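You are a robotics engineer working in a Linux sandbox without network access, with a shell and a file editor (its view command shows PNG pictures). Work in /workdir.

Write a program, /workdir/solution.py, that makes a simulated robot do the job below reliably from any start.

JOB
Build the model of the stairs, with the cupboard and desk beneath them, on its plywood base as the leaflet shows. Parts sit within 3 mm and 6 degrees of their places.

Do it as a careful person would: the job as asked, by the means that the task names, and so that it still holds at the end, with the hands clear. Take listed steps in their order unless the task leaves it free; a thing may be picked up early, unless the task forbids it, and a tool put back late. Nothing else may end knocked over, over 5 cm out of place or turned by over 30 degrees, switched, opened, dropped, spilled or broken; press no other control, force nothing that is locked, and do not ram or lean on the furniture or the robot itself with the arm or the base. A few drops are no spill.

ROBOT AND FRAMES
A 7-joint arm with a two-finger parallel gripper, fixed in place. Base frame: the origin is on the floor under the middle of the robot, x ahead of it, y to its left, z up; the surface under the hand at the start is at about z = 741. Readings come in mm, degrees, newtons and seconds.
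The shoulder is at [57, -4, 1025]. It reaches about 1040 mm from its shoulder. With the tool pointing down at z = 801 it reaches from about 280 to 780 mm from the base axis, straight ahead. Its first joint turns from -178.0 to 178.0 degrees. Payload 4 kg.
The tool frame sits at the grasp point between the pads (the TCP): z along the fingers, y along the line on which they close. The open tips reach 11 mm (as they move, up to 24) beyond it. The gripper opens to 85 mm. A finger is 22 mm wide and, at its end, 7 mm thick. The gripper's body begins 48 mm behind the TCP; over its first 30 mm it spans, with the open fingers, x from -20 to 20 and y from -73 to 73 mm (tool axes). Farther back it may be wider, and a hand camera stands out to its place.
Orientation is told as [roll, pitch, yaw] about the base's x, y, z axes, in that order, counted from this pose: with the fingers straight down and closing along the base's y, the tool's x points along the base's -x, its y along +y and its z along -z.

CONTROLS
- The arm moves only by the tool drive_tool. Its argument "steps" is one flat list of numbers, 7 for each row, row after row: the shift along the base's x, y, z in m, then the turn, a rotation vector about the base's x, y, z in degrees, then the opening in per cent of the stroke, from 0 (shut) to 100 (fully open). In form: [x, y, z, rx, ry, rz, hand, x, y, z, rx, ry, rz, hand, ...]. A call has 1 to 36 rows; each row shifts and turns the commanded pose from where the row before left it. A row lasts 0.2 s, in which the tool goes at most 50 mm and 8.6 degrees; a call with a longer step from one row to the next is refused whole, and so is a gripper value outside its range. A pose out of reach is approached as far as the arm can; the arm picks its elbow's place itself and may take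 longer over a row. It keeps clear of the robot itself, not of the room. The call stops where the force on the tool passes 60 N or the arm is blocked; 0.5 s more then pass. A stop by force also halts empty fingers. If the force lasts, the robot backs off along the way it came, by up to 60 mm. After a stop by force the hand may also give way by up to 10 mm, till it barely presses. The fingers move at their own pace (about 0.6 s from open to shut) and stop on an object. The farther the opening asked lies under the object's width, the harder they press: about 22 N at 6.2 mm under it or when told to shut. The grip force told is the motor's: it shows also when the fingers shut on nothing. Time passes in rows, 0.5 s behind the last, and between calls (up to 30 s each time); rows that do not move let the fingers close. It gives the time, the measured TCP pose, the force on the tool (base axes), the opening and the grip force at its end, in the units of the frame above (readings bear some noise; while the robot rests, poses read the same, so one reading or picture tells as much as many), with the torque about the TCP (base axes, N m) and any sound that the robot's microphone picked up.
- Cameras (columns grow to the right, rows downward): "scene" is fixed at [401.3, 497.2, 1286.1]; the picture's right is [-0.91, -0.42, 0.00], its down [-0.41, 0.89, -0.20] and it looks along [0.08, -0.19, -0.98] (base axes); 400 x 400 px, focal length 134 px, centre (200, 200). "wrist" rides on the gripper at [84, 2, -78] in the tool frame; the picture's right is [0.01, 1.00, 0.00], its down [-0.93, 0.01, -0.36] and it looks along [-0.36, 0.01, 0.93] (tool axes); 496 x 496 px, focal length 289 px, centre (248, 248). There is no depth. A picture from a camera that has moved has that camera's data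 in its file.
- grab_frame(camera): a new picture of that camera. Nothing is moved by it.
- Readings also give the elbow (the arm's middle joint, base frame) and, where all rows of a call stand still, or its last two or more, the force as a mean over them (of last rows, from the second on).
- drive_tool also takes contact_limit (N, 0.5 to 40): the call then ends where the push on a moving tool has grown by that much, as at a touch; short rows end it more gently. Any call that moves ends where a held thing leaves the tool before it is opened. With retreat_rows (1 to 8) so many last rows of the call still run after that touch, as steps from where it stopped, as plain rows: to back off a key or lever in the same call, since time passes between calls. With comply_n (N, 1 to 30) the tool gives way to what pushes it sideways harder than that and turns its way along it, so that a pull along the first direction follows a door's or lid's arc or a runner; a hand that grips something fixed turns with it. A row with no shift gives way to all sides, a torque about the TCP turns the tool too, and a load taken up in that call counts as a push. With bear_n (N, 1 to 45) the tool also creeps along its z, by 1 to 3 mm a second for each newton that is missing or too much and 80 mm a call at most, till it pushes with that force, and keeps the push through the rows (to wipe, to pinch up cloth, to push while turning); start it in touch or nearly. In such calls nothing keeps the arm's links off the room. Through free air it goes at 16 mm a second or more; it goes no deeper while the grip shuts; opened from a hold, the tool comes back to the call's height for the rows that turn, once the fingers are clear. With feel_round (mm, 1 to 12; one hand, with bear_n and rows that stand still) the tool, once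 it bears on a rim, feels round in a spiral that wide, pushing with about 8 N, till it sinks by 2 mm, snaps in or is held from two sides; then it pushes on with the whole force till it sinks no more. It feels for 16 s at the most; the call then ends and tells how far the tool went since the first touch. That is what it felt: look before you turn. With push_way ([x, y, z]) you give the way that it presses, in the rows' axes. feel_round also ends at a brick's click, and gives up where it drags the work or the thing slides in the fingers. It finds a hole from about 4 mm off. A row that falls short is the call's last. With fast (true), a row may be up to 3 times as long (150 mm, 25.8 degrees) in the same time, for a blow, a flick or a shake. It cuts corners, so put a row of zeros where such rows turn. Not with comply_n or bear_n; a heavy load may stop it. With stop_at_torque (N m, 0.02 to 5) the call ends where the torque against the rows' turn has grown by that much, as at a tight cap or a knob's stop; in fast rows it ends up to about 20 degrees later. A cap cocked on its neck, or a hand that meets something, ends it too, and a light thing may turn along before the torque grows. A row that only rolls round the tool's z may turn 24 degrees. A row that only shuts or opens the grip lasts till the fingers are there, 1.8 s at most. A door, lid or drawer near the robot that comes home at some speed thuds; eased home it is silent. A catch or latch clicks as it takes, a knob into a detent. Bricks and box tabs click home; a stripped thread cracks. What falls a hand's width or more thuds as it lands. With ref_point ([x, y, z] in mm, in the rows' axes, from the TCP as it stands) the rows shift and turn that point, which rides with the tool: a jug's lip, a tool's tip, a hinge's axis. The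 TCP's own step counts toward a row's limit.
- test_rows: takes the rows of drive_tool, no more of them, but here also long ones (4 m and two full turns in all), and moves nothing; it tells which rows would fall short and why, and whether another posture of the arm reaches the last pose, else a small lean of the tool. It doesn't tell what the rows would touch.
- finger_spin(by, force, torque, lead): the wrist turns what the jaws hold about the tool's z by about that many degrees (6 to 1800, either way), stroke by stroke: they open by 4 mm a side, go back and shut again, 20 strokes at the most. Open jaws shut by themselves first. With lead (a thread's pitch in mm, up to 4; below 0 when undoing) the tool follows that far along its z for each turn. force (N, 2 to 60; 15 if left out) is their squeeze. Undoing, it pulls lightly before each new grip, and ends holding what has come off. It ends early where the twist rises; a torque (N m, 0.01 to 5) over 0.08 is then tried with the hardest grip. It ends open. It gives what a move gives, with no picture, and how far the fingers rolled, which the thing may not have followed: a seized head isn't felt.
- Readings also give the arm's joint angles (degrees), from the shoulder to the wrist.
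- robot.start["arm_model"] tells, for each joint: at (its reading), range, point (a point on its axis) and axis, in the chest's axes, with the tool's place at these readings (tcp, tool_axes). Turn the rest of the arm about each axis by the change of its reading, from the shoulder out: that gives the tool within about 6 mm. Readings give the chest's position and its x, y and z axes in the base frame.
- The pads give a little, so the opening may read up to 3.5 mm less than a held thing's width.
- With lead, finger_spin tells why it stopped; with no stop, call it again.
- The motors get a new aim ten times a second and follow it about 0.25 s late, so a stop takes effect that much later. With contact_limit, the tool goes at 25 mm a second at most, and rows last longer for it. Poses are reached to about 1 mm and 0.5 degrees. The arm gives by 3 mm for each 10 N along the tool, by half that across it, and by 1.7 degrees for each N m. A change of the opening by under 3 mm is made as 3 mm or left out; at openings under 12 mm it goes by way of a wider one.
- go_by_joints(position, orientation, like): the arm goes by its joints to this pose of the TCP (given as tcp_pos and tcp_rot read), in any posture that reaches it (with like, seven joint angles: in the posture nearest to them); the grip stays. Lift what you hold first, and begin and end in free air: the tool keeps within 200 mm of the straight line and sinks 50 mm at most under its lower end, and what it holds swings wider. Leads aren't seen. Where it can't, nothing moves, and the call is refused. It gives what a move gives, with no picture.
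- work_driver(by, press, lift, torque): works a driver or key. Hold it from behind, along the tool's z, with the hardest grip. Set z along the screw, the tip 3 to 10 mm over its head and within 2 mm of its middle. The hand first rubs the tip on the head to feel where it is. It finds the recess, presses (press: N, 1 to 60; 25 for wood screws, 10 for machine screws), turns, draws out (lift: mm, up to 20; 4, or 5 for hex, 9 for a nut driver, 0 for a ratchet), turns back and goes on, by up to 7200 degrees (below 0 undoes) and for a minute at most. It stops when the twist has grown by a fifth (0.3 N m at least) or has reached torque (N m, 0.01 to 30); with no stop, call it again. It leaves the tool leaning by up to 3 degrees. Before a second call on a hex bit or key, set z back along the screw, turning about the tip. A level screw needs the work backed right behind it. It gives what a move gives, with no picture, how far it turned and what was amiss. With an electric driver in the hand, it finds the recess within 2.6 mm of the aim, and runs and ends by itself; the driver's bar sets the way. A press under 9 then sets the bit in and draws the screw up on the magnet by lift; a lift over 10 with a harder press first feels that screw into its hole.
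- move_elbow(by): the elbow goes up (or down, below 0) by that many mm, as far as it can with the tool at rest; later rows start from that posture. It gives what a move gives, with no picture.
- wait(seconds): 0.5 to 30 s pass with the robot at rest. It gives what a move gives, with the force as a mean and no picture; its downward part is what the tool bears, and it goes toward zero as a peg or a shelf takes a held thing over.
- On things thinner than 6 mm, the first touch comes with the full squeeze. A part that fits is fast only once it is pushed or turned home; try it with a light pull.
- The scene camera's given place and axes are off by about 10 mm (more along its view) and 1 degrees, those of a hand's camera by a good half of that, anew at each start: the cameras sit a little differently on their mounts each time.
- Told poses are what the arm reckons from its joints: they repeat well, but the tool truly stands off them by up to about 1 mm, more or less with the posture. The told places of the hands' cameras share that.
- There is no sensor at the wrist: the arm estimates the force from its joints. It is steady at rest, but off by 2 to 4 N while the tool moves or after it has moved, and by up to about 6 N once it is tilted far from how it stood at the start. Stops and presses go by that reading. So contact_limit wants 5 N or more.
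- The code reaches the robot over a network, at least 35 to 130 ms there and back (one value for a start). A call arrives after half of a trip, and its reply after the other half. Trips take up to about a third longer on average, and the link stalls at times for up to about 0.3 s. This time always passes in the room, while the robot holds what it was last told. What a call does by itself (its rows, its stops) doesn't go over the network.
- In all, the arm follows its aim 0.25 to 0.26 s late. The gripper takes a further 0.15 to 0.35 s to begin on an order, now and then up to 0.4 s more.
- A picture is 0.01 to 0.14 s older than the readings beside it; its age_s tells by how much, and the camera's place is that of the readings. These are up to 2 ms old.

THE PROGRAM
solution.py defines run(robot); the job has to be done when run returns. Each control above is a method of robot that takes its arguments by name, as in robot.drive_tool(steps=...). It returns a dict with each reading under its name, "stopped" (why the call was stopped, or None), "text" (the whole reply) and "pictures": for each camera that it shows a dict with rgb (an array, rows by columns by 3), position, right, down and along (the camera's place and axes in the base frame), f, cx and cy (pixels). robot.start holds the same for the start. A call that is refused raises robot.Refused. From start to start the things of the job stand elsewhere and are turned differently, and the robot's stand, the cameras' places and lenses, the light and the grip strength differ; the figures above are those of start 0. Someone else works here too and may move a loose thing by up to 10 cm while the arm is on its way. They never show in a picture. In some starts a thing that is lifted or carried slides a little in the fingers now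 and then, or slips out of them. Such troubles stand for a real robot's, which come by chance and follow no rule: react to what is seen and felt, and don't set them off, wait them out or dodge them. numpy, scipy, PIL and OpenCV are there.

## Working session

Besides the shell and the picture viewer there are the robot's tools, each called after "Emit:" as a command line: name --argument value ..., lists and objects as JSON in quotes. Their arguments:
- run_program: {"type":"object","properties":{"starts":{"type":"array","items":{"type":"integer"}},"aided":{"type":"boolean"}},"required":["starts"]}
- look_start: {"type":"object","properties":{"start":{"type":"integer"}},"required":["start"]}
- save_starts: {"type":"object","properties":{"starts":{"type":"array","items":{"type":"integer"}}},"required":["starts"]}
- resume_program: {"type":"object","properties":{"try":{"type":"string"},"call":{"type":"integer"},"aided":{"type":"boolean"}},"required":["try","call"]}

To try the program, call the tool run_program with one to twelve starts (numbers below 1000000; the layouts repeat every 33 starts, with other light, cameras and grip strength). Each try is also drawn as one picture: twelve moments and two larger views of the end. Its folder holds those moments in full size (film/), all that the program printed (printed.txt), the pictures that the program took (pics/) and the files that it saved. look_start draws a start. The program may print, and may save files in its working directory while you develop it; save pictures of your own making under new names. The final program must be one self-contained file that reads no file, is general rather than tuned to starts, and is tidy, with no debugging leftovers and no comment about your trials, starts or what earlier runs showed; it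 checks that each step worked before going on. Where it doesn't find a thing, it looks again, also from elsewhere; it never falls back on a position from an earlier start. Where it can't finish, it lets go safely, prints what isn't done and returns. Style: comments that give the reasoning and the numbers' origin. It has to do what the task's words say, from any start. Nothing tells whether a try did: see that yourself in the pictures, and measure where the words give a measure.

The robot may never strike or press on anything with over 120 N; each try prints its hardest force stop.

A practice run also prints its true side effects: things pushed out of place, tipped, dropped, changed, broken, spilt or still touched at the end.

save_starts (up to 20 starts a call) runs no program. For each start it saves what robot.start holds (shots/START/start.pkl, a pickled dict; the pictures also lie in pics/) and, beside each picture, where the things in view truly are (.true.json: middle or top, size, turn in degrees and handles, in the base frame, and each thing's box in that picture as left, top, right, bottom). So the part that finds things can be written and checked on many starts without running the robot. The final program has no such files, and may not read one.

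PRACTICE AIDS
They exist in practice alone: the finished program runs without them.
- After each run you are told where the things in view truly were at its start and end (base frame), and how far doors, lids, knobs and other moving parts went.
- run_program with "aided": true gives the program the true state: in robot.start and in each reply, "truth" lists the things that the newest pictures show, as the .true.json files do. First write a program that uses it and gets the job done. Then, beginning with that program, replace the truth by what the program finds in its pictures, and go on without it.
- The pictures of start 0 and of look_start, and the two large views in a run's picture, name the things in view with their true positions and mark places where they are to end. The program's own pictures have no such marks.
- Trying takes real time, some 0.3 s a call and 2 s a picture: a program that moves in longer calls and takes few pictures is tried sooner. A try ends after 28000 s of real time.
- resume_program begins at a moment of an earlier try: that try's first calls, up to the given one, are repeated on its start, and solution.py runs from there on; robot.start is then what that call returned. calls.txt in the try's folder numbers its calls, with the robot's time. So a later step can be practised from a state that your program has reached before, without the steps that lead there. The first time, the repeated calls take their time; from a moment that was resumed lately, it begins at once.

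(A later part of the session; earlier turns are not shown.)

```bash
cd /workdir && cat src/60_bench.py src/70_finder.py
```

```text
# ----------------------------------------------------------------------------
# Moving among the things on the bench.
# ----------------------------------------------------------------------------

class Trouble(Exception):
    """A step did not work as planned."""


class Room:
    """Clearance tests against (shape, pose) obstacles and the bench top, whose pose is `top`."""

    ENOUGH = 20.0

    def __init__(self, obstacles, top):
        self.obstacles, self.level = obstacles, inv(top)[2]
        corners = [apply(T, shape.corners) for shape, T in obstacles]
        self.low = np.array([c.min(0) for c in corners]) - self.ENOUGH
        self.high = np.array([c.max(0) for c in corners]) + self.ENOUGH

    def height(self, points):
        return (points @ self.level[:3]).min() + self.level[3]

    def gap(self, points):
        least = self.ENOUGH
        for k in np.flatnonzero(((self.low < points.max(0)) & (self.high > points.min(0))).all(1)):
            shape, T = self.obstacles[k]
            local = apply(inv(T), points)
            local = local[((local > shape.low - least) & (local < shape.high + least)).all(1)]
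            if len(local):
                least = min(least, shape.distance(local).min())
        return least

    def arm_gap(self, T):
        """For the hand's body and the forearm. Their sizes are estimates, so 6 mm are taken off."""
        axis = along_line(wrist_of(T) + SHOULDER, posture(T)[1], 25)
        points = np.vstack([apply(T, HAND_BODY)] + [axis + 50 * side for side in (EX, -EX, EY, -EY, EZ, -EZ)])
        return min(self.gap(points), self.height(points)) - 6

    def hand_gap(self, T, cloud):
        """For the whole arm, with `cloud` for the fingers and what they hold."""
        points = apply(T, cloud)
        return min(self.gap(points), self.height(points), self.arm_gap(T))


class Mover:
    """Knows where things are and takes the hand from place to place without touching them."""

    def __init__(self, robot, parts):
        self.arm, self.parts = Arm(robot), parts
        self.base = self.leaflet = None
        self.held = self.in_hand = None      # the part between the fingers and its pose in the tool frame
        self.unknown = []                    # space that has not been looked at yet

    @property
    def top(self):
        return self.base @ shift(z=-BASE_THICK)

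    def things(self, but=()):
        """The base, the leaflet and the parts at rest, as (shape, pose)."""
        found = [(BASE, self.base), (LEAFLET, self.leaflet)]
        found += [(p.shape, p.pose) for p in self.parts if p is not self.held and p not in but]
        return [(shape, T) for shape, T in found if T is not None]

    def blockers(self, but=()):
        """All that may hide something from the hand's camera just now."""
        held = [] if self.held is None or self.held in but else [(self.held.shape, self.arm.tool @ self.in_hand)]
        return self.things(but) + held + [(rack, self.base) for rack in RACKS]

    def room(self, but=()):
        fixed = [(shape, self.base) for shape in RACKS + SURROUNDINGS + self.unknown]
        return Room(self.things(but) + fixed, self.top)

    def load(self):
        fingers = finger_cloud(round(max(self.arm.opening, self.arm.grip)))
        return fingers if self.held is None else np.vstack([fingers, apply(self.in_hand, self.held.shape.cloud)])

    def route(self, goal):
        """Up, across and down, as low as leaves 12 mm all round. None if there is no such way."""
        room, cloud, start = self.room(), self.load(), self.arm.aim

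        def free(A, B, margin):
            return all(slack(T) > least and room.hand_gap(T, cloud) > margin for T in swing(A, B, 14))
        least = min(slack(start), 0) - 3
        leaving, arriving = (min(room.hand_gap(T, cloud) - 1.5, 5) for T in (start, goal))
        for height in np.arange(min(start[2, 3], goal[2, 3]), self.top[2, 3] + 480, 15):
            A, B = (within_reach(shift(z=max(height - T[2, 3], 0)) @ T) for T in (start, goal))
            if free(A, B, 12):
                return [start, A, B, goal] if free(start, A, leaving) and free(goal, B, arriving) else None
        return None

    def travel(self, goal, corners=None):
        for _ in range(3):
            corners = corners or self.route(goal)
            if corners is None:
                raise Trouble("there is no free way for the arm")
            path = []
            for A, B in zip(corners, corners[1:]):
                if not np.allclose(A, B):
                    leg = swing(A, B, 40 if self.held is None else 30)
                    path += leg + leg[-1:]        # a still row, or the lagging arm would cut the corner
            arrived = self.arm.glide(path or [goal])
            self.check_hold()
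            self.raise_elbow()
            if arrived:
                return
            corners = None
        raise Trouble("the arm does not get to its place")

    def check_hold(self):
        arm, part = self.arm, self.held
        if part is not None and (arm.opening < 1.5 or "left the tool" in str(arm.stopped)):
            part.pose, self.held = arm.tool @ self.in_hand, None
            raise Trouble(f"the {part.kind.name} slipped out of the fingers")

    def raise_elbow(self):
        """The elbow swings aside near a joint's stop and stays there; the reach tests want it up."""
        arm = self.arm
        sunk = posture(arm.tool)[1][2] - arm.elbow[2]
        if sunk > 25 and slack(arm.tool) > 20:
            with contextlib.suppress(arm.robot.Refused):
                arm.note(arm.robot.move_elbow(by=float(sunk)))

    def look_at(self, point, distance, heading, slant=21.0, target=None):
        """A picture of a point, from as near to the wanted viewpoint as reach and room allow.

        The camera stands on the `heading` side and looks down `slant` off the vertical (21 with the fingers
        straight down). Viewpoints from which the `target` part is hidden are passed over.
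        """
        room, cloud, camera = self.room(), self.load(), self.arm.camera @ self.arm.mount
        blockers = self.things([target])
        sights = np.array([point]) if target is None else apply(target.pose, target.shape.skin[::5])
        choices = itertools.product(range(-180, 180, 20), (0, -10, -21, -35, -50, 12), (0, 30, 70, 120, 190))
        cost = {c: abs(c[0]) / 40 + abs(c[1]) / 12 + c[2] / 40 for c in choices}
        best = (np.inf, None)
        for choice in sorted(cost, key=cost.get):
            if cost[choice] >= best[0]:
                break
            T = hand_axes(heading + choice[0], slant + choice[1] - 21)
            T = pose(point - apply(T @ camera, (distance + choice[2]) * EZ)) @ T
            if slack(T) > 2 and room.hand_gap(T, cloud) > 13:
                hidden = np.mean(~in_sight(sights, (T @ camera)[:3, 3], blockers))
                if cost[choice] + 8 * hidden < best[0]:
                    corners = self.route(T)
                    best = (cost[choice] + 8 * hidden, corners) if corners else best
        if best[1] is None:
            raise Trouble("the camera cannot be brought there")
        self.travel(best[1][-1], best[1])
        return self.arm.view()


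# ----------------------------------------------------------------------------
# Getting to know the bench: the base, the camera's mount, the leaflet, the parts.
# ----------------------------------------------------------------------------

# Till they have been found, parts as high as a string may stand anywhere round the base, and the leaflet behind it.
UNSEEN = [Shape("white", [solid], spacing=100.0) for solid in (
    fitting(-360, 90, 380, 680, 170), fitting(350, 90, 360, 680, 115), fitting(0, -170, 340, 160, 115),
    Solid([(x, y, z - BASE_THICK) for x in (-380, 380) for y, z in ((70, 0), (220, 270), (430, 270), (430, 0))]))]


class Finder(Mover):

    def heading(self, angle):
        """A bearing in the model frame as a bearing in the robot's."""
        return bearing(self.base[:2, 0]) + angle

    def unfold(self):
        """Start from the elbow-up posture, high over the bench, with the camera on the hand's far side."""
        arm = self.arm
        azimuth = bearing(arm.tool[:3, 3] - SHOULDER)
        high = apply(turn(azimuth * EZ), (400, 0, 70)) + SHOULDER
        arm.glide([shift(z=high[2] - arm.aim[2, 3]) @ arm.aim])
        T = pose(high) @ hand_axes(azimuth)
        arm.note(arm.robot.go_by_joints(position=high.tolist(), orientation=[0.0, 0.0, float(wrap(azimuth + 180))],
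                                        like=[float(j) for j in posture(T)[0]]))
        arm.aim = arm.tool

    def find_base(self):
        """Roughly, from the fixed camera; if that fails, with the hand's camera from all along the bench."""
        def best_in(views):
            survey = Survey(views, shift(z=741), (50, 800), (-450, 750))
            fits = [fit(BASE, T @ turn(half * EZ), views, [9, 9, 10, 0.5, 0.5, 3], reaches=(3, 2, 1.5, 1.5))
                    for T in survey.candidates(BASE, shift(z=BASE_THICK), 360, 5) for half in (0, 180)]
            return max(((f.support * colour_match(BASE, f.pose, views), f.pose) for f in fits
                        if apply(inv(f.pose), SHOULDER)[1] < 0), key=lambda scored: scored[0])
        score, self.base = best_in([View(self.arm.picture("scene"))])
        self.unfold()
        self.unknown = UNSEEN

    def refit_base(self, views, freedom, mount_freedom, reaches=(6, 4, 2.5, 1.5, 1.5)):
        found = fit(BASE, self.base, views, freedom, pose(self.base[:3, 3]), self.things()[1:], reaches, mount_freedom)
        self.base, self.arm.mount[:] = found.pose, self.arm.mount @ found.mount
        return found

    def calibrate(self):
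        """The camera sits some 5 mm off its told place. Views of the base from all sides show by how much."""
        arm = self.arm
        self.base = pose(self.base[:3, 3]) @ turn(self.heading(0) * EZ)
        views = [self.look_at(self.base[:3, 3], 310, self.heading(90))]
        starts = [self.base @ shift(x, y) for x in (-24, -8, 8, 24) for y in (-24, -12, 0, 12, 24)]
        self.base = max((fit(BASE, T, views, [15, 15, 15, 1e-4, 1e-4, 3], reaches=(10, 6, 4, 2.5, 1.5)) for T in starts),
                        key=lambda f: f.support).pose
        for x, distance, angle, slant in ((0, 310, 220, 21), (-30, 290, 170, 5), (0, 300, -40, 21), (40, 240, 10, 40),
                                          (-50, 215, 0, 21), (60, 215, 90, 21), (55, 215, 180, 21)):
            views.append(self.look_at(apply(self.base, x * EX), distance, self.heading(angle), slant))
            self.refit_base(views, [5, 5, 5, 1e-4, 1e-4, 1], [5, 5, 5, 0.7, 0.7, 0.7], (14, 10, 6, 4, 2.5, 1.5))

        # Pictures tell the camera's height over the base, but only a touch tells the fingers'.
        arm.grip = 13.0
        above = self.base @ shift(45, -10, tip_reach(arm.grip) + 14) @ hand_axes(180)
        self.travel(above)
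        if arm.drive(straight(above, shift(z=-24) @ above, 1.5), contact_limit=6):
            raise Trouble("the base is not where it seems to be")
        error = shift(z=apply(inv(self.base) @ arm.tool, tip_reach(arm.opening) * EZ)[2])
        arm.glide([above])
        told = above @ arm.camera
        self.base, arm.mount[:] = error @ self.base, inv(told) @ error @ told @ arm.mount
        found = self.refit_base(views, [2, 2, 1e-4, 1e-4, 1e-4, 0.5], [2, 2, 2, 0.3, 0.3, 0.3])
        note("calibrated", found.support, error[2, 3], ps(self.base), ps(arm.mount))

    def overview(self):
        """Pictures of the whole mat from above."""
        self.arm.grip = STROKE
        spots = [(x, -130) for x in (0, -220, -420)] + [(x, 110) for x in (-420, -220, 0, 200, 380)]
        spots = apply(self.top, [(x, y, 0) for x, y in spots + [(380, -130), (200, -130)]])
        return [self.look_at(spot, 340, bearing(spot - SHOULDER), 8) for spot in spots]

    def find_leaflet(self, views):
        """The hand has to keep off the leaflet. Its lower corners are bright inside and dark outside."""
        rim = [(x, 0, 0, 1) for x in range(-195, 196, 39)] + [(210 * s, h, -s, 0) for s in (-1, 1) for h in (15, 35, 55)]
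        x, h, dx, dh = np.transpose(rim)
        sheet = shift(z=5.4) @ turn(60 * EX)
        inside, outside = (apply(sheet, np.c_[x + step * dx, h + step * dh, 0 * x]) for step in (6, -6))
        places = np.array(list(itertools.product(range(-200, 200, 5), range(70, 300, 4), [0])))
        scored = []
        for yaw in np.arange(-30, 30.1, 1.5):
            points = apply(self.top, apply(turn(yaw * EZ), np.array([inside, outside]))[:, None] + places[:, None])
            score = np.zeros(len(places))
            for view in views:
                uv = view.project(points)
                (a, a_free), (b, b_free) = ([sample(image, p) for image in (view.rgb[..., 1], view.free)] for p in uv)
                score += (np.log((a + 9.0) / (b + 9.0)).clip(-0.7, 0.7) * (a_free & b_free)).sum(1)
            scored.append((score.max(), self.top @ shift(*places[score.argmax()]) @ turn(yaw * EZ)))
        start = max(scored, key=lambda s: s[0])[1]
        found = fit(LEAFLET, start, views, [5, 5, 0.5, 0.3, 0.3, 2], pose(start[:3, 3]))
        note("leaflet", found.support, ps(inv(self.top) @ found.pose))
        self.leaflet = found.pose

    def search(self, views, missing, xs, ys):
        """Give poses to as many of the missing parts as the views show in a patch of the mat."""
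        for view in views:
            view.blot_out(LEAFLET, self.leaflet)       # its drawings look like parts
        survey = Survey(views, self.top, xs, ys)
        # Parts with more features go first, so that a plainer shape is not laid on them.
        for kind in (OPEN_STRINGS, WALL_STRINGS, CUPBOARDS, WELLS, NEWELS, BALUSTERS, TREADS, LIDS, LEGS, RAILS):
            wanted, shape, scored = [p for p in missing if p.kind is kind], kind.shape, []
            things, blockers = self.things(), self.blockers()
            for rest in kind.rests if wanted else ():
                upright_post = not shape.flat_sided and abs(rest[2, 2]) > 0.9
                for T in survey.candidates(shape, rest, 0 if upright_post else 360, len(wanted) + 6):
                    if not overlaps(shape, T, things):
                        near = best_views(views, shape, T, blockers)
                        for tilt, doubt in ((0.2, 0), (5, 0.03)):       # it lies as in `rest` unless clearly not
                            found = fit(shape, T, near, [3, 3, 3, tilt, tilt, 4], None, blockers, (4, 3, 2, 1.5, 1.5))
                            colour = min(1.0, colour_match(shape, found.pose, near, blockers) / 0.6)
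                            scored.append((found.support * colour - doubt, found.pose))
            for score, T in sorted(scored, key=lambda s: -s[0]):
                if not overlaps(shape, T, self.things()):
                    note("found" if wanted else "   next", kind.name, score, ps(inv(self.top) @ T))
                    if not wanted or score < 0.45:
                        break
                    wanted.pop(0).pose = kind.nearest_twin(T, self.top @ kind.rests[0])

    def rise(self):
        """Open the empty hand and take it straight up, over the height of any loose part."""
        arm = self.arm
        arm.glide(swing(arm.aim, shift(z=max(self.top[2, 3] + 210 - arm.aim[2, 3], 0)) @ arm.aim, 25))
        arm.grip = STROKE

    def find_again(self, part):
        """Look round the place where a part was last seen, and failing that over the whole mat."""
        self.rise()
        if part.pose is not None:
            x, y, _ = apply(inv(self.top) @ part.pose, part.shape.centre)
            part.pose, spot = None, apply(self.top, (x, y, 0))
            views = [self.look_at(spot, 320, bearing(spot - SHOULDER) + side, 18) for side in (-80, 0, 80)]
            note("find again", [view.id for view in views])
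            self.search(views, [part], (x - 200, x + 200), (y - 200, y + 200))
        if part.pose is None:
            self.search(self.overview(), [part], MAT_X, MAT_Y)
        if part.pose is None:
            raise Trouble(f"the {part.kind.name} cannot be found")


def overlaps(shape, T, things):
    """Whether a shape would reach into one of the things, or lie under it."""
    points = apply(T, shape.skin[::2])
    inside = np.any([other.distance(apply(inv(U), points)) < -0.7 for other, U in things], 0)
    same = any(norm(apply(U, other.centre) - apply(T, shape.centre)) < 12 for other, U in things)
    return same or inside.mean() > 0.12 or in_sight(points, points[0] + 1e3 * EZ, things).mean() < 0.3


def best_views(views, shape, T, blockers):
    """The four views that show most of a shape, the best last."""
    points = apply(T, shape.skin[::4])
    return sorted(views, key=lambda view: view.shows(points, blockers).mean() / norm(view.eye - points.mean(0)))[-4:]
```

```bash
cd /workdir && cat src/80_hands.py src/90_builder.py; cat tools/e2.py tools/devlog.py tools/dev.py; python3 tools/sm.py 010
```

```text
# ----------------------------------------------------------------------------
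# Taking parts.
# ----------------------------------------------------------------------------

Access = collections.namedtuple("Access", "cost twin opening")
Plan = collections.namedtuple("Plan", "cost grip pick place")
NO_ACCESS = Access(np.inf, None, None)


def best_plan(kind, picks, places):
    """The grip that best serves both for taking a part and for putting it down, or None."""
    best = Plan(np.inf, None, None, None)
    for k, grip in enumerate(kind.grips):
        if grip.cost + 1 < best.cost and grip.cost + picks(k).cost < best.cost:
            best = min(best, Plan(grip.cost + picks(k).cost + places(k).cost, grip, picks(k), places(k)),
                       key=lambda plan: plan.cost)
    return best if best.grip else None


class Picker(Finder):

    def access(self, room, T, kind, grip, sides=()):
        """The best way for the hand to hold a part at pose T by a grip, and to come or go with open fingers."""
        options = []
        for k, twin in enumerate(kind.twins):
            tool = T @ twin @ grip.pose
            spare = min(slack(tool), slack(shift(z=kind.entry + 22) @ tool), slack(tool @ shift(z=-35)))
            if spare > 0:
                off_side = min((abs(wrap(bearing(tool[:2, 0]) - self.heading(s))) for s in sides), default=0)
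                awkward = angle_between(tool[:3, 2], -EZ) / 60 + abs(posture(tool)[0][6]) / 300 + ramp(spare, 20, 0)
                reversed_ = k > 0 and kind.shape.flat_sided
                options.append((awkward + off_side / 60 + 1.2 * reversed_, twin, tool))
        best = NO_ACCESS
        for cost, twin, tool in sorted(options, key=lambda option: option[0]):
            if cost >= best.cost:
                break
            way = [tool @ shift(z=-back) for back in (0, 12, 24, 40)]
            if room.height(apply(tool, finger_cloud(grip.width))) < -1 or min(map(room.arm_gap, way[::3])) < 0:
                continue
            for play in (8, 5, 3):
                opening = grip.width + 2 * play
                gap = min(play, *(room.gap(apply(U, finger_cloud(opening))) for U in way))
                if room.height(apply(tool, finger_cloud(opening))) > -1.5 and gap > 0.5 and cost + 4 / gap < best.cost:
                    best = Access(cost + 4 / gap, twin, opening)
        return best

    def holds(self, part, T, sides=()):
        """The access to a part at pose T, as a function of the grip's number."""
        room = self.room([part])
        return functools.cache(lambda k: self.access(room, T, part.kind, part.kind.grips[k], sides))

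    def final_holds(self, part):
        return self.holds(part, self.base @ part.place @ part.release, part.kind.camera)

    def remeasure(self, part, views):
        """Refine a resting part's pose. The newest view alone has to bear it out: the part may have been moved."""
        blockers = self.blockers([part])
        freedom = [4, 4, 1, 1, 1, 4] if len(views) == 1 else [3, 3, 2, 1, 1, 3]
        found = fit(part.shape, part.pose, views, freedom, blockers=blockers)
        newest = fit(part.shape, found.pose, views[-1:], [0.3] * 6, blockers=blockers, reaches=(1.5,))
        colour = colour_match(part.shape, found.pose, views[-1:], blockers)
        note(" remeasure", views[-1].id, found.support, newest.support, int(newest.count), colour, ps(inv(self.base) @ found.pose))
        mark(views[-1], part.shape, found.pose)
        if newest.support * min(1.0, colour / 0.5) < 0.3:
            raise Trouble(f"the {part.kind.name} is not where it was")
        part.pose = found.pose

    def pick(self, part, plan):
        arm, grip = self.arm, plan.grip
        part.pose = part.pose @ plan.pick.twin
        note("pick", part.kind.name, plan.cost, grip.cost, plan.pick.cost, plan.place.cost, plan.pick.opening, plan.place.opening, ps(grip.pose))

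        # The camera on its way in cannot tell depth from a shift along the pads; a look from the side can.
        tool = part.pose @ grip.pose
        side = bearing(tool[:2, 0]) - np.copysign(80, posture(tool)[0][6])
        arm.grip = STROKE
        views = [self.look_at(apply(part.pose, part.shape.centre), 130 + part.shape.radius, side, 35, part)]
        self.remeasure(part, views)
        overlap = tip_reach(grip.width) - apply(inv(grip.pose), part.shape.cloud)[:, 2].min()
        back = shift(z=-min(overlap, 25) - 12)
        arm.grip = plan.pick.opening
        self.travel(part.pose @ grip.pose @ back)
        views.append(arm.view())
        self.remeasure(part, views)

        tool = part.pose @ grip.pose
        arrived = arm.drive([tool @ back] + straight(tool @ back, tool, 5), contact_limit=8)
        note(" at", ps(inv(tool) @ arm.tool), arm.force)
        if arrived or norm((arm.tool - tool)[:3, 3]) < 2:
            arm.set_grip(0)
        note(" shut", arm.opening, ps(inv(tool) @ arm.tool), arm.force, arm.robot.last["finger_force"])
        if not -min(4.5, grip.width / 2) < arm.opening - grip.width < 2.5:
            self.withdraw(plan.pick.opening)
            raise Trouble(f"the fingers did not close on the {part.kind.name}")
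        self.held, self.taken = part, (part.pose, plan.pick.opening)
        self.in_hand = self.gripped = inv(grip.pose)
        arm.glide(straight(arm.aim, shift(z=24) @ arm.aim, 6))
        self.measure_held()

    def measure_held(self):
        """See how the part sits in the hand. The pads fix it across their faces, but it may slide down and turn."""
        self.check_hold()
        view, shape, blockers = self.arm.view(), self.held.shape, self.blockers([self.held])
        pads = view.tool @ shift(z=tip_reach(view.opening) - 10)
        before, down = inv(pads) @ view.tool @ self.gripped, unit(-pads[2, :3] * (1, 0, 1))

        def slid(found):
            slide = inv(pads) @ found.pose @ inv(before)
            return norm(slide[:3, 3]) + norm(turn_between(np.eye(4), slide))

        def tried(slide, start):
            return fit(shape, pads @ slide @ inv(pads) @ start, [view], [0.5, 0.4, 0.6, 0.5, 0.8, 0.4], pads, blockers,
                       (4, 2.5, 1.5, 1.5))
        drops, asides = [pose(d * down) for d in range(0, 16, 3)], [pose(d * np.cross(EY, down)) for d in range(-6, 7, 3)]
        turns, cants = [turn(a * EY) for a in range(-12, 13, 3)], [turn(a * EX) for a in range(-6, 7, 3)]
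        found = tried(np.eye(4), pads @ before)
        for shifts, twists in ((drops, turns), (asides, turns[2:-2]), ([inv(drops[1])] + drops[:2], cants)):
            # Edges behind the part bear out many a pose by chance, so a slide has to be seen clearly.
            found = max([found] + [tried(A @ B, found.pose) for A in shifts for B in twists if not np.allclose(A, B)],
                        key=lambda f: f.support - 0.03 * np.sqrt(slid(f)))
        note(" held", view.id, found.support, int(found.count), ps(inv(pads) @ found.pose @ inv(before)), view.opening, against(view, self.held, found.pose))
        mark(view, self.held.shape, found.pose)
        if found.support < 0.35:
            raise Trouble(f"the {self.held.kind.name} has turned in the fingers")
        self.in_hand = inv(view.tool) @ found.pose
        if slid(found) > 2:
            self.gripped = self.in_hand
        return view

    def withdraw(self, opening):
        self.arm.set_grip(opening)
        self.arm.glide(straight(self.arm.aim, self.arm.aim @ shift(z=-35), 9))

    def let_go(self, opening):
        arm, part = self.arm, self.held
        part.pose, self.held = arm.tool @ self.in_hand, None
        arm.drive([pose(arm.tool[:3, 3], arm.aim[:3, :3])])      # the arm stops pushing before the fingers part
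        self.withdraw(opening)

    def set_down(self, T, opening):
        """Lower the held part to a pose till it touches, and let go."""
        arm = self.arm
        self.travel(shift(z=30) @ T @ inv(self.in_hand))
        with contextlib.suppress(Trouble):
            self.measure_held()
        if self.held is not None:
            tool = T @ inv(self.in_hand)
            arm.drive(straight(shift(z=20) @ tool, shift(z=-6) @ tool, 2), contact_limit=5)
            note(" down", ps(inv(tool) @ arm.tool), arm.force, bool(arm.stopped))
            self.let_go(opening)

    def stopovers(self, part):
        """Places to put a part down for a new grip, the best first: (pose at release, pose at rest)."""
        if part.kind is RAILS:
            # Across the emptied post rack the hand can lean far enough to stand the rail up. Its bar
            # rights itself from 40 degrees, so the hand need not lie down all the way.
            for roll, skew, x in itertools.product((27, 32), (0, 15, -15, 30, -30, 40, -40), (267, 223, 308, 348, 388)):
                for side, sign in itertools.product((-90, 90), (-1, 1)):
                    T = self.base @ shift(x, -180, POST_RACK.high[2] + 5) @ turn((side + skew) * EZ) @ shift(x=6)
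                    yield T @ shift(z=1.5) @ turn(sign * roll * EX) @ inv(RAIL_AXES), T @ inv(RAIL_AXES)
            return
        shape, spots = part.shape, []
        others = np.vstack([apply(inv(self.top) @ T, other.cloud) for other, T in self.blockers([part])])[:, :2]
        for spot in itertools.product(range(-480, 481, 30), range(-170, 200, 30)):
            free, place = norm(others - spot).min() - shape.radius, apply(self.top, (*spot, 0))
            if free > 10:
                strain = abs(norm((place - SHOULDER)[:2]) - 520) / 100
                spots.append((norm(place - part.pose[:3, 3]) / 300 + 40 / free + strain ** 2, spot))
        rest = part.kind.rests[0]
        rest = pose(-apply(rest, shape.centre) * (1, 1, 0) - apply(rest, shape.corners)[:, 2].min() * EZ) @ rest
        for _, spot in sorted(spots)[:6]:
            poses = [self.top @ shift(*spot) @ turn(yaw * EZ) @ rest for yaw in range(0, 360, 20)]
            for T in sorted(poses, key=lambda T: norm(turn_between(part.pose, T))):
                yield T, T

    def regrip(self, part):
        """Move a part to where it can be taken for its place. False if there is no way to do so."""
        here, final = self.holds(part, part.pose), self.final_holds(part)

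        def ways():
            for k, (release, rest) in enumerate(self.stopovers(part)):
                first = best_plan(part.kind, here, self.holds(part, release))
                second = first and best_plan(part.kind, final, self.holds(part, rest))
                if second:
                    yield first.cost + second.cost + k / 50, first, release, rest
        best = min(itertools.islice(ways(), 12), key=lambda way: way[0], default=None)
        if best is None:
            return False
        _, plan, release, rest = best
        note("stopover", best[0], ps(inv(self.base) @ release))
        self.pick(part, plan)
        self.set_down(release @ plan.place.twin, plan.place.opening)
        part.pose = rest
        return True

    def slide(self, part):
        """Draw a flat part that cannot be gripped where it lies towards the robot, with two fingertips behind it."""
        arm, room, shape = self.arm, self.room([part]), part.shape
        centre, points = apply(part.pose, shape.centre), apply(part.pose, shape.cloud)
        fingers = finger_cloud(24)
        distance = np.clip(norm((centre - SHOULDER)[:2]) - 680, 50, 160)
        for share, veer, lean in itertools.product((1, 0.5), (0, 20, -20, 40, -40, 60, -60), range(0, 41, 5)):
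            heading = bearing(centre - SHOULDER) + veer
            out, axes = apply(turn(heading * EZ), EX), hand_axes(heading, -lean)
            start = pose(centre) @ axes
            start = shift(z=0.3 - room.height(apply(start, fingers))) @ start
            start = pose(out * (apply(inv(start), points)[:, 0].max() + 11 + 7) / (axes[:3, 0] @ out)) @ start
            moves = [pose(-out * d) for d in np.arange(0, share * distance + 10, 10)]
            if slack(start) > 0 and slack(start @ shift(z=-35)) > 0 and all(
                    min(room.gap(apply(M @ start, fingers)), room.arm_gap(M @ start)) > 3
                    and room.gap(apply(M, points)) >= min(room.gap(points), 8) for M in moves):
                break
        else:
            raise Trouble(f"the {part.kind.name} lies where the hand cannot take it")
        note("slide", share * distance, veer, lean)
        arm.grip = 24.0
        self.travel(start @ shift(z=-35))
        self.remeasure(part, [arm.view()])
        if arm.drive(straight(arm.aim, start, 5), contact_limit=8) or norm((arm.tool - start)[:3, 3]) < 2:
            arm.drive([M @ arm.aim for M in moves], contact_limit=12)
        note(" slid", arm.force, ps(inv(moves[-1] @ start) @ arm.tool))
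        part.pose = pose((arm.tool - start)[:3, 3] * (1, 1, 0)) @ part.pose
        arm.glide([pose(3 * out) @ arm.aim, pose(3 * out) @ arm.aim @ shift(z=-35)])
        self.find_again(part)


# ----------------------------------------------------------------------------
# Building.
# ----------------------------------------------------------------------------

# Where a part is aimed, try by try. Slots leave 0.3 mm a side, which is about as true as the arm lands.
AIMS = [(0, 0)] * 3 + [circle(0, 0, 0, radius, n)[k, :2] for radius, n in ((0.6, 4), (1.2, 6)) for k in range(n)]


class Builder(Picker):

    def sight(self, part, view):
        """The model frame as this view shows it, so that the arm's and the camera's errors cancel."""
        members = [(BASE, np.eye(4))] + [(p.shape, inv(self.base) @ p.pose) for p in self.parts if p.fitted]
        found = fit(Group(members), self.base, [view], [1.5, 1.5, 0.3, 0.05, 0.05, 0.4], self.base @ part.place,
                    self.blockers(), (4, 2.5, 1.5, 1.5))
        note(" sight", view.id, found.support, int(found.count), ps(inv(self.base @ part.place) @ found.pose @ part.place))
        for shape, T in members:
            mark(view, shape, found.pose @ T)
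        return found.pose

    def swung(self, tread, view, model):
        """How far a tread's free hole is off the string's under it: till its post is in, it swings on its pin."""
        found = fit(TREAD, model @ inv(self.base) @ tread.pose, [view], [0.3, 0.3, 0.05, 0.05, 0.05, 3],
                    model @ tread.place @ shift(y=STRING_Y), self.blockers([tread]))
        tread.pose = self.base @ inv(model) @ found.pose
        off = apply(inv(model @ tread.place) @ found.pose, -STRING_Y * EY)[:2] + (0, STRING_Y)
        note(" swung", found.support, int(found.count), off)
        return off

    def seat(self, part, plan):
        """Lower the held part onto its pins or into its slots. Where it stops high, lift it, look and aim anew."""
        arm, entry, model = self.arm, part.kind.entry, self.base
        place = part.place @ part.release @ plan.place.twin

        def tool_at(height, aside=(0, 0)):
            return model @ shift(*aside, height) @ place @ inv(self.in_hand)
        self.travel(tool_at(entry + 16))
        for aim in [None] + AIMS:
            view = self.measure_held()
            model = self.sight(part, view)
            mouth = np.zeros(2) if part.shape.flat_sided else self.swung(part.mates[0], view, model)
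            arm.glide([tool_at(entry + 3, mouth + (0 if aim is None else aim))])
            self.check_hold()
            note(" hover", ps(inv(model) @ arm.tool @ self.in_hand @ inv(pose((0, 0, 0), place[:3, :3])) - pose(place[:3, 3], np.zeros((3, 3)))), arm.force)
            if aim is None:
                continue
            path = []
            if mouth.any():
                # The tenon enters the tread and then brings it round over the string's hole.
                path = straight(arm.aim, tool_at(entry - 3, mouth + aim), 1.5) + [tool_at(entry - 4.5, aim)] * 2
            arm.drive(path + straight(path[-1] if path else arm.aim, tool_at(-7, aim), 1.5), contact_limit=6)
            self.check_hold()
            height = (inv(model) @ arm.tool @ self.in_hand - place)[2, 3]
            note(" down", ps(inv(model) @ arm.tool @ self.in_hand @ inv(pose((0, 0, 0), place[:3, :3])) - pose(place[:3, 3], np.zeros((3, 3)))), arm.force, bool(arm.stopped))
            if height < min(entry / 3, 3):
                return self.let_go(plan.place.opening)
            arm.glide([shift(z=max(entry - height, 0) + 3) @ arm.aim])
        raise Trouble(f"the {part.kind.name} does not go in")

    def inspect(self, part):
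        """Whether the part is seen in its place."""
        view = self.arm.view()
        goal, blockers = self.sight(part, view) @ part.place, self.blockers([part])
        found = fit(part.shape, goal, [view], [1, 1, 1, 1, 1, 2], blockers=blockers)
        mark(view, part.shape, found.pose)
        off = inv(goal) @ found.pose
        note("INSPECT", part.kind.name, found.support, int(found.count), colour_match(part.shape, found.pose, [view], blockers), ps(off), against(view, part, goal))
        part.fitted = found.support > 0.45 and norm(off[:3, 3]) < 2.5 and norm(turn_between(goal, found.pose)) < 4
        if part.fitted:
            part.pose = self.base @ part.place @ (off if part.kind is TREADS else np.eye(4))
        return part.fitted

    def choose(self, part):
        """Like parts stand in for one another, so take the one that is easiest to get at. Gives its plan."""
        alike = [p for p in self.parts if p.kind is part.kind and not p.fitted and p.pose is not None]
        final = self.final_holds(part)
        plans = [(best_plan(p.kind, self.holds(p, p.pose), final), p) for p in alike]
        plan, best = min(plans, key=lambda option: option[0].cost if option[0] else np.inf)
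        part.pose, best.pose = best.pose, part.pose
        return plan

    def fit_part(self, part):
        lost = part.pose is None
        for _ in range(9):
            try:
                if self.held is not None:
                    self.set_down(*self.taken)
                if lost:
                    self.find_again(part)
                plan, lost = self.choose(part), False
                if plan:
                    self.pick(part, plan)
                    self.seat(part, plan)
                    if self.inspect(part):
                        return
                    raise Trouble(f"the {part.kind.name} does not sit in its place")
                if not self.regrip(part):
                    self.slide(part)
            except Trouble as trouble:
                note("TROUBLE", trouble)
                print(f"Trying again: {trouble}.")
                if part.pose is None:
                    raise
                lost = True
        raise Trouble(f"the {part.kind.name} could not be fitted")

    def prepare(self):
        self.find_base()
        self.calibrate()
        views = self.overview()
        self.find_leaflet(views)
        self.search(views, self.parts, MAT_X, (MAT_Y[0], 330))
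        self.unknown = []

    def review(self):
        """Look the model over from its open sides, for a later step may have upset an earlier part."""
        self.rise()
        views = [self.look_at(apply(self.base, (x, -20, z)), 270, self.heading(angle), slant) for x, z, angle, slant in
                 ((-50, 70, -140, 50), (40, 50, -100, 65), (60, 50, -30, 65), (50, 170, -60, 45))]
        for part in self.parts:
            goal = self.base @ part.place
            found = fit(part.shape, goal, views, [1, 1, 1, 1, 1, 2], blockers=self.blockers([part]))
            note("REVIEW", part.kind.name, found.support, int(found.count), ps(inv(goal) @ found.pose), min((against(v, part, goal) for v in views), key=lambda s: len(s) or 999))
            for view in views: mark(view, part.shape, found.pose)


def run(robot):
    builder = Builder(robot, leaflet_steps())
    try:
        builder.prepare()
        for part in builder.parts:
            builder.fit_part(part)
        builder.review()
    except Trouble as trouble:
        print(f"Stopped: {trouble}.")

def run(robot):
    b=begin(robot)
    try:
        if not RESUME: b.prepare()
        for k,p in enumerate(b.parts):
            if not p.fitted:
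                checkpoint(b,str(k));b.fit_part(p)
        checkpoint(b,'19');b.review()
    except Exception: note(traceback.format_exc());print(traceback.format_exc()[-100:])
    checkpoint(b,'end');finish(b)


# ---- DEV ----
import pickle, time, traceback, os, base64
np.set_printoptions(precision=2,suppress=True,linewidth=200)
LOG=[];CHECK={};RESUME=None
class Spy:
    def __init__(s,r): s.r=r; s.n=0; s.start=r.start; s.Refused=r.Refused; s.last=r.start; s.truth=None
    def __getattr__(s,k):
        f=getattr(s.r,k)
        def g(**kw):
            s.n+=1
            try: o=f(**kw)
            except s.r.Refused as e: note('REFUSED',k,e); raise
            if o.get('truth') is not None: s.truth=o['truth']
            if k!='grab_frame':
                s.last=o
                extra=[l for l in o['text'].split('\n') if l.split(':')[0] not in('t','tcp_pos','tcp_rot','force','torque','opening','finger_force','joint angles','elbow','chest position','chest axes') and not l.startswith('joints allow') and 'as much as was asked' not in l and 'mean' not in l[:30] and l.strip()]
                if extra or k!='drive_tool': note(f'  [{s.n}]',k,' / '.join(extra)[:300])
            return o
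        return g
_view=Arm.view
def _logged(self):
    v=_view(self); v.id=len(LOG); v.truth=self.robot.truth
    LOG.append(dict(jpg=cv2.imencode('.jpg',v.rgb,[1,93,cv2.IMWRITE_JPEG_SAMPLING_FACTOR,cv2.IMWRITE_JPEG_SAMPLING_FACTOR_444])[1],f=v.f,told=v.told,tool=v.tool,opening=v.opening,call=self.robot.n,truth=self.robot.truth))
    return v
Arm.view=_logged
def checkpoint(b,name):
    a=b.arm;CHECK[name]=dict(call=a.robot.n,aim=a.aim,grip=a.grip,camera=a.camera,mount=a.mount.copy(),parts=[(p.pose,p.fitted) for p in b.parts],held=b.parts.index(b.held) if b.held else None,
        own={k:(tuple(v) if isinstance(v,Grip) else v) for k,v in vars(b).items() if k not in('arm','parts','held','unknown')})
    note('== checkpoint',name,'call',a.robot.n,'t',a.robot.last['t'],'real',int(time.time()-T0))
def begin(robot):
    global T0;T0=time.time()
    robot=Spy(robot)
    if not RESUME: return Builder(robot,leaflet_steps())
    c=pickle.loads(base64.b64decode(RESUME));robot.n=c['call'];robot.start=robot.wait(seconds=.5)
    b=Builder(robot,leaflet_steps());restore(b,c);return b
def restore(b,c):
    a=b.arm;a.aim,a.grip,a.camera,a.mount=c['aim'],c['grip'],c['camera'],c['mount'];vars(b).update(c['own'])
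    for p,(T,f) in zip(b.parts,c['parts']): p.pose,p.fitted=T,f
    b.held=None if c['held'] is None else b.parts[c['held']];b.unknown=[]
def finish(b):
    pickle.dump(dict(log=LOG,base=b.base,mount=b.arm.mount,marks=MARKS,check=CHECK),open('log.pkl','wb'))
    open('notes.txt','w').write('\n'.join(NOTES)+'\n')
import sys; sys.path.insert(0,'/workdir'); sys.path.insert(0,'/workdir/tools')
import pickle, json, time, os
from core import *
from PIL import Image
np.set_printoptions(precision=2,suppress=True,linewidth=170)
def x1views():
    L=pickle.load(open('/workdir/data/x1j.pkl','rb'))
    m=twist(np.load('/workdir/data/x1_cal.npy'));V=[]
    for l in L:
        l['pic']['rgb']=cv2.imdecode(l['pic']['jpg'],1);V.append(View(l['pic'],m,pose(l['p'],l['R']),l['opening']))
    return V,m
def overlay(v,items,size=470,crop=True,blockers=(),label='',mask=False,pad=15,raw=False):
    uvs=[v.project(apply(T,v.outline(s,T,[b for b in blockers if b[1] is not T])[0])) for s,T in items]
    H=v.rgb.shape[0];a=np.vstack(uvs) if uvs else np.zeros((0,2))
    if crop and len(a): c=(a.min(0)+a.max(0))/2;h=(a.max(0)-a.min(0)).max()/2+pad
    else: c=np.array([H/2,H/2]);h=H/2
    k=size/(2*h);M=np.array([[k,0,-(c[0]-h)*k],[0,k,-(c[1]-h)*k]])
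    rgb=v.rgb.copy()
    if mask: rgb[...,2][v.free==0]=130
    im=cv2.warpAffine(rgb,M,(size,size),flags=cv2.INTER_CUBIC)
    for j,uv in enumerate([] if raw else uvs):
        for p in (uv-(c-h))*k: cv2.circle(im,tuple(int(round(q*8)) for q in p),6,[(0,255,255),(255,0,255),(255,0,0),(0,90,255),(0,255,0)][j%5],-1,cv2.LINE_AA,3)
    cv2.putText(im,label,(3,14),0,.45,(255,255,0),1);return im
def sheet(ims,cols=4,out='/workdir/v/a.png'):
    ims=list(ims)
    while len(ims)%cols: ims.append(ims[0]*0)
    Image.fromarray(np.vstack([np.hstack(ims[i:i+cols]) for i in range(0,len(ims),cols)])).save(out)
def load(run):
    D=pickle.load(open(f'/workdir/runs/{run}/log.pkl','rb'));V=[]
    for l in D['log']:
        T=l['told'];rgb=cv2.imdecode(l['jpg'],1);v=View(dict(rgb=rgb,f=l['f'],cx=rgb.shape[1]/2,cy=rgb.shape[0]/2,position=T[:3,3],right=T[:3,0],down=T[:3,1],along=T[:3,2]),D['mount'],l['tool'],l['opening']);v.truth=l.get('truth');v.id=len(V);v.log=l;V.append(v)
    return D,V
ECHO[0]=True
def offline(run,name):
    D,V=load(run);c=D['check'][name]
    b=Builder.__new__(Builder);a=b.arm=Arm.__new__(Arm);b.parts=leaflet_steps()
    a.aim,a.grip,a.camera,a.mount=c['aim'],c['grip'],c['camera'],c['mount'];a.tool=a.aim;a.opening=a.grip;vars(b).update(c['own'])
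    for p,(T,f) in zip(b.parts,c['parts']): p.pose,p.fitted=T,f
    b.held=None if c['held'] is None else b.parts[c['held']];b.unknown=[]
    return b,D,V
010_start0 found 19 min 0.6 false 0.46 | 1:~27............. 2:~45. 3:[on the desk lid][on the desk lid][on the desk lid][not where it was]. 4:~76....~82... 5:.. 7:[out of the fingers]. 8:[not where it was]. 10:[close on the tread]S[hand cannot take it][hand cannot take it][hand cannot take it][hand cannot take it][hand cannot take it][hand cannot take it][hand cannot take it] !!<run_path>.Trouble: the tread could not be fitted end:686
010_start1 found 19 min 0.67 false 0.5 | 1:.. 3:S[hand cannot take it][hand cannot take it][hand cannot take it][hand cannot take it][hand cannot take it][hand cannot take it][hand cannot take it][hand cannot take it] !!<run_path>.Trouble: the desk lid could not be fitted end:278
010_start12 found 19 min 0.55 false 0.5 | 1:.. 3:SSS. 4:.. 10:S[hand cannot take it][hand cannot take it][hand cannot take it][hand cannot take it][hand cannot take it][hand cannot take it][hand cannot take it][hand cannot take it] !!<run_path>.Trouble: the tread could not be fitted end:530
010_start6 found 19 min 0.64 false 0.47 | 9:[hand cannot take it][hand cannot take it][hand cannot take it][hand cannot take it][hand cannot take it][hand cannot take it][hand cannot take it][hand cannot take it][hand cannot take it] !!<run_path>.Trouble: the tread could not be fitted end:473
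```

```bash
cd /workdir; ls runs/010_start0; ls tools
```

```text
calls.txt
film
film.png
log.pkl
notes.txt
pics
printed.txt
solution.py
ba.py
col.py
dev.py
devlog.py
e1.py
e2.py
ed.py
geo.py
m1.py
m2.py
m3.py
m4.py
m5.py
m6.py
m7.py
mont.py
mosaic.py
pfit.py
res.py
see.py
show.py
sm.py
t1.py
t10.py
t2.py
t3.py
t4.py
t5.py
t6.py
t7.py
t8.py
t9.py
xlib.py
```

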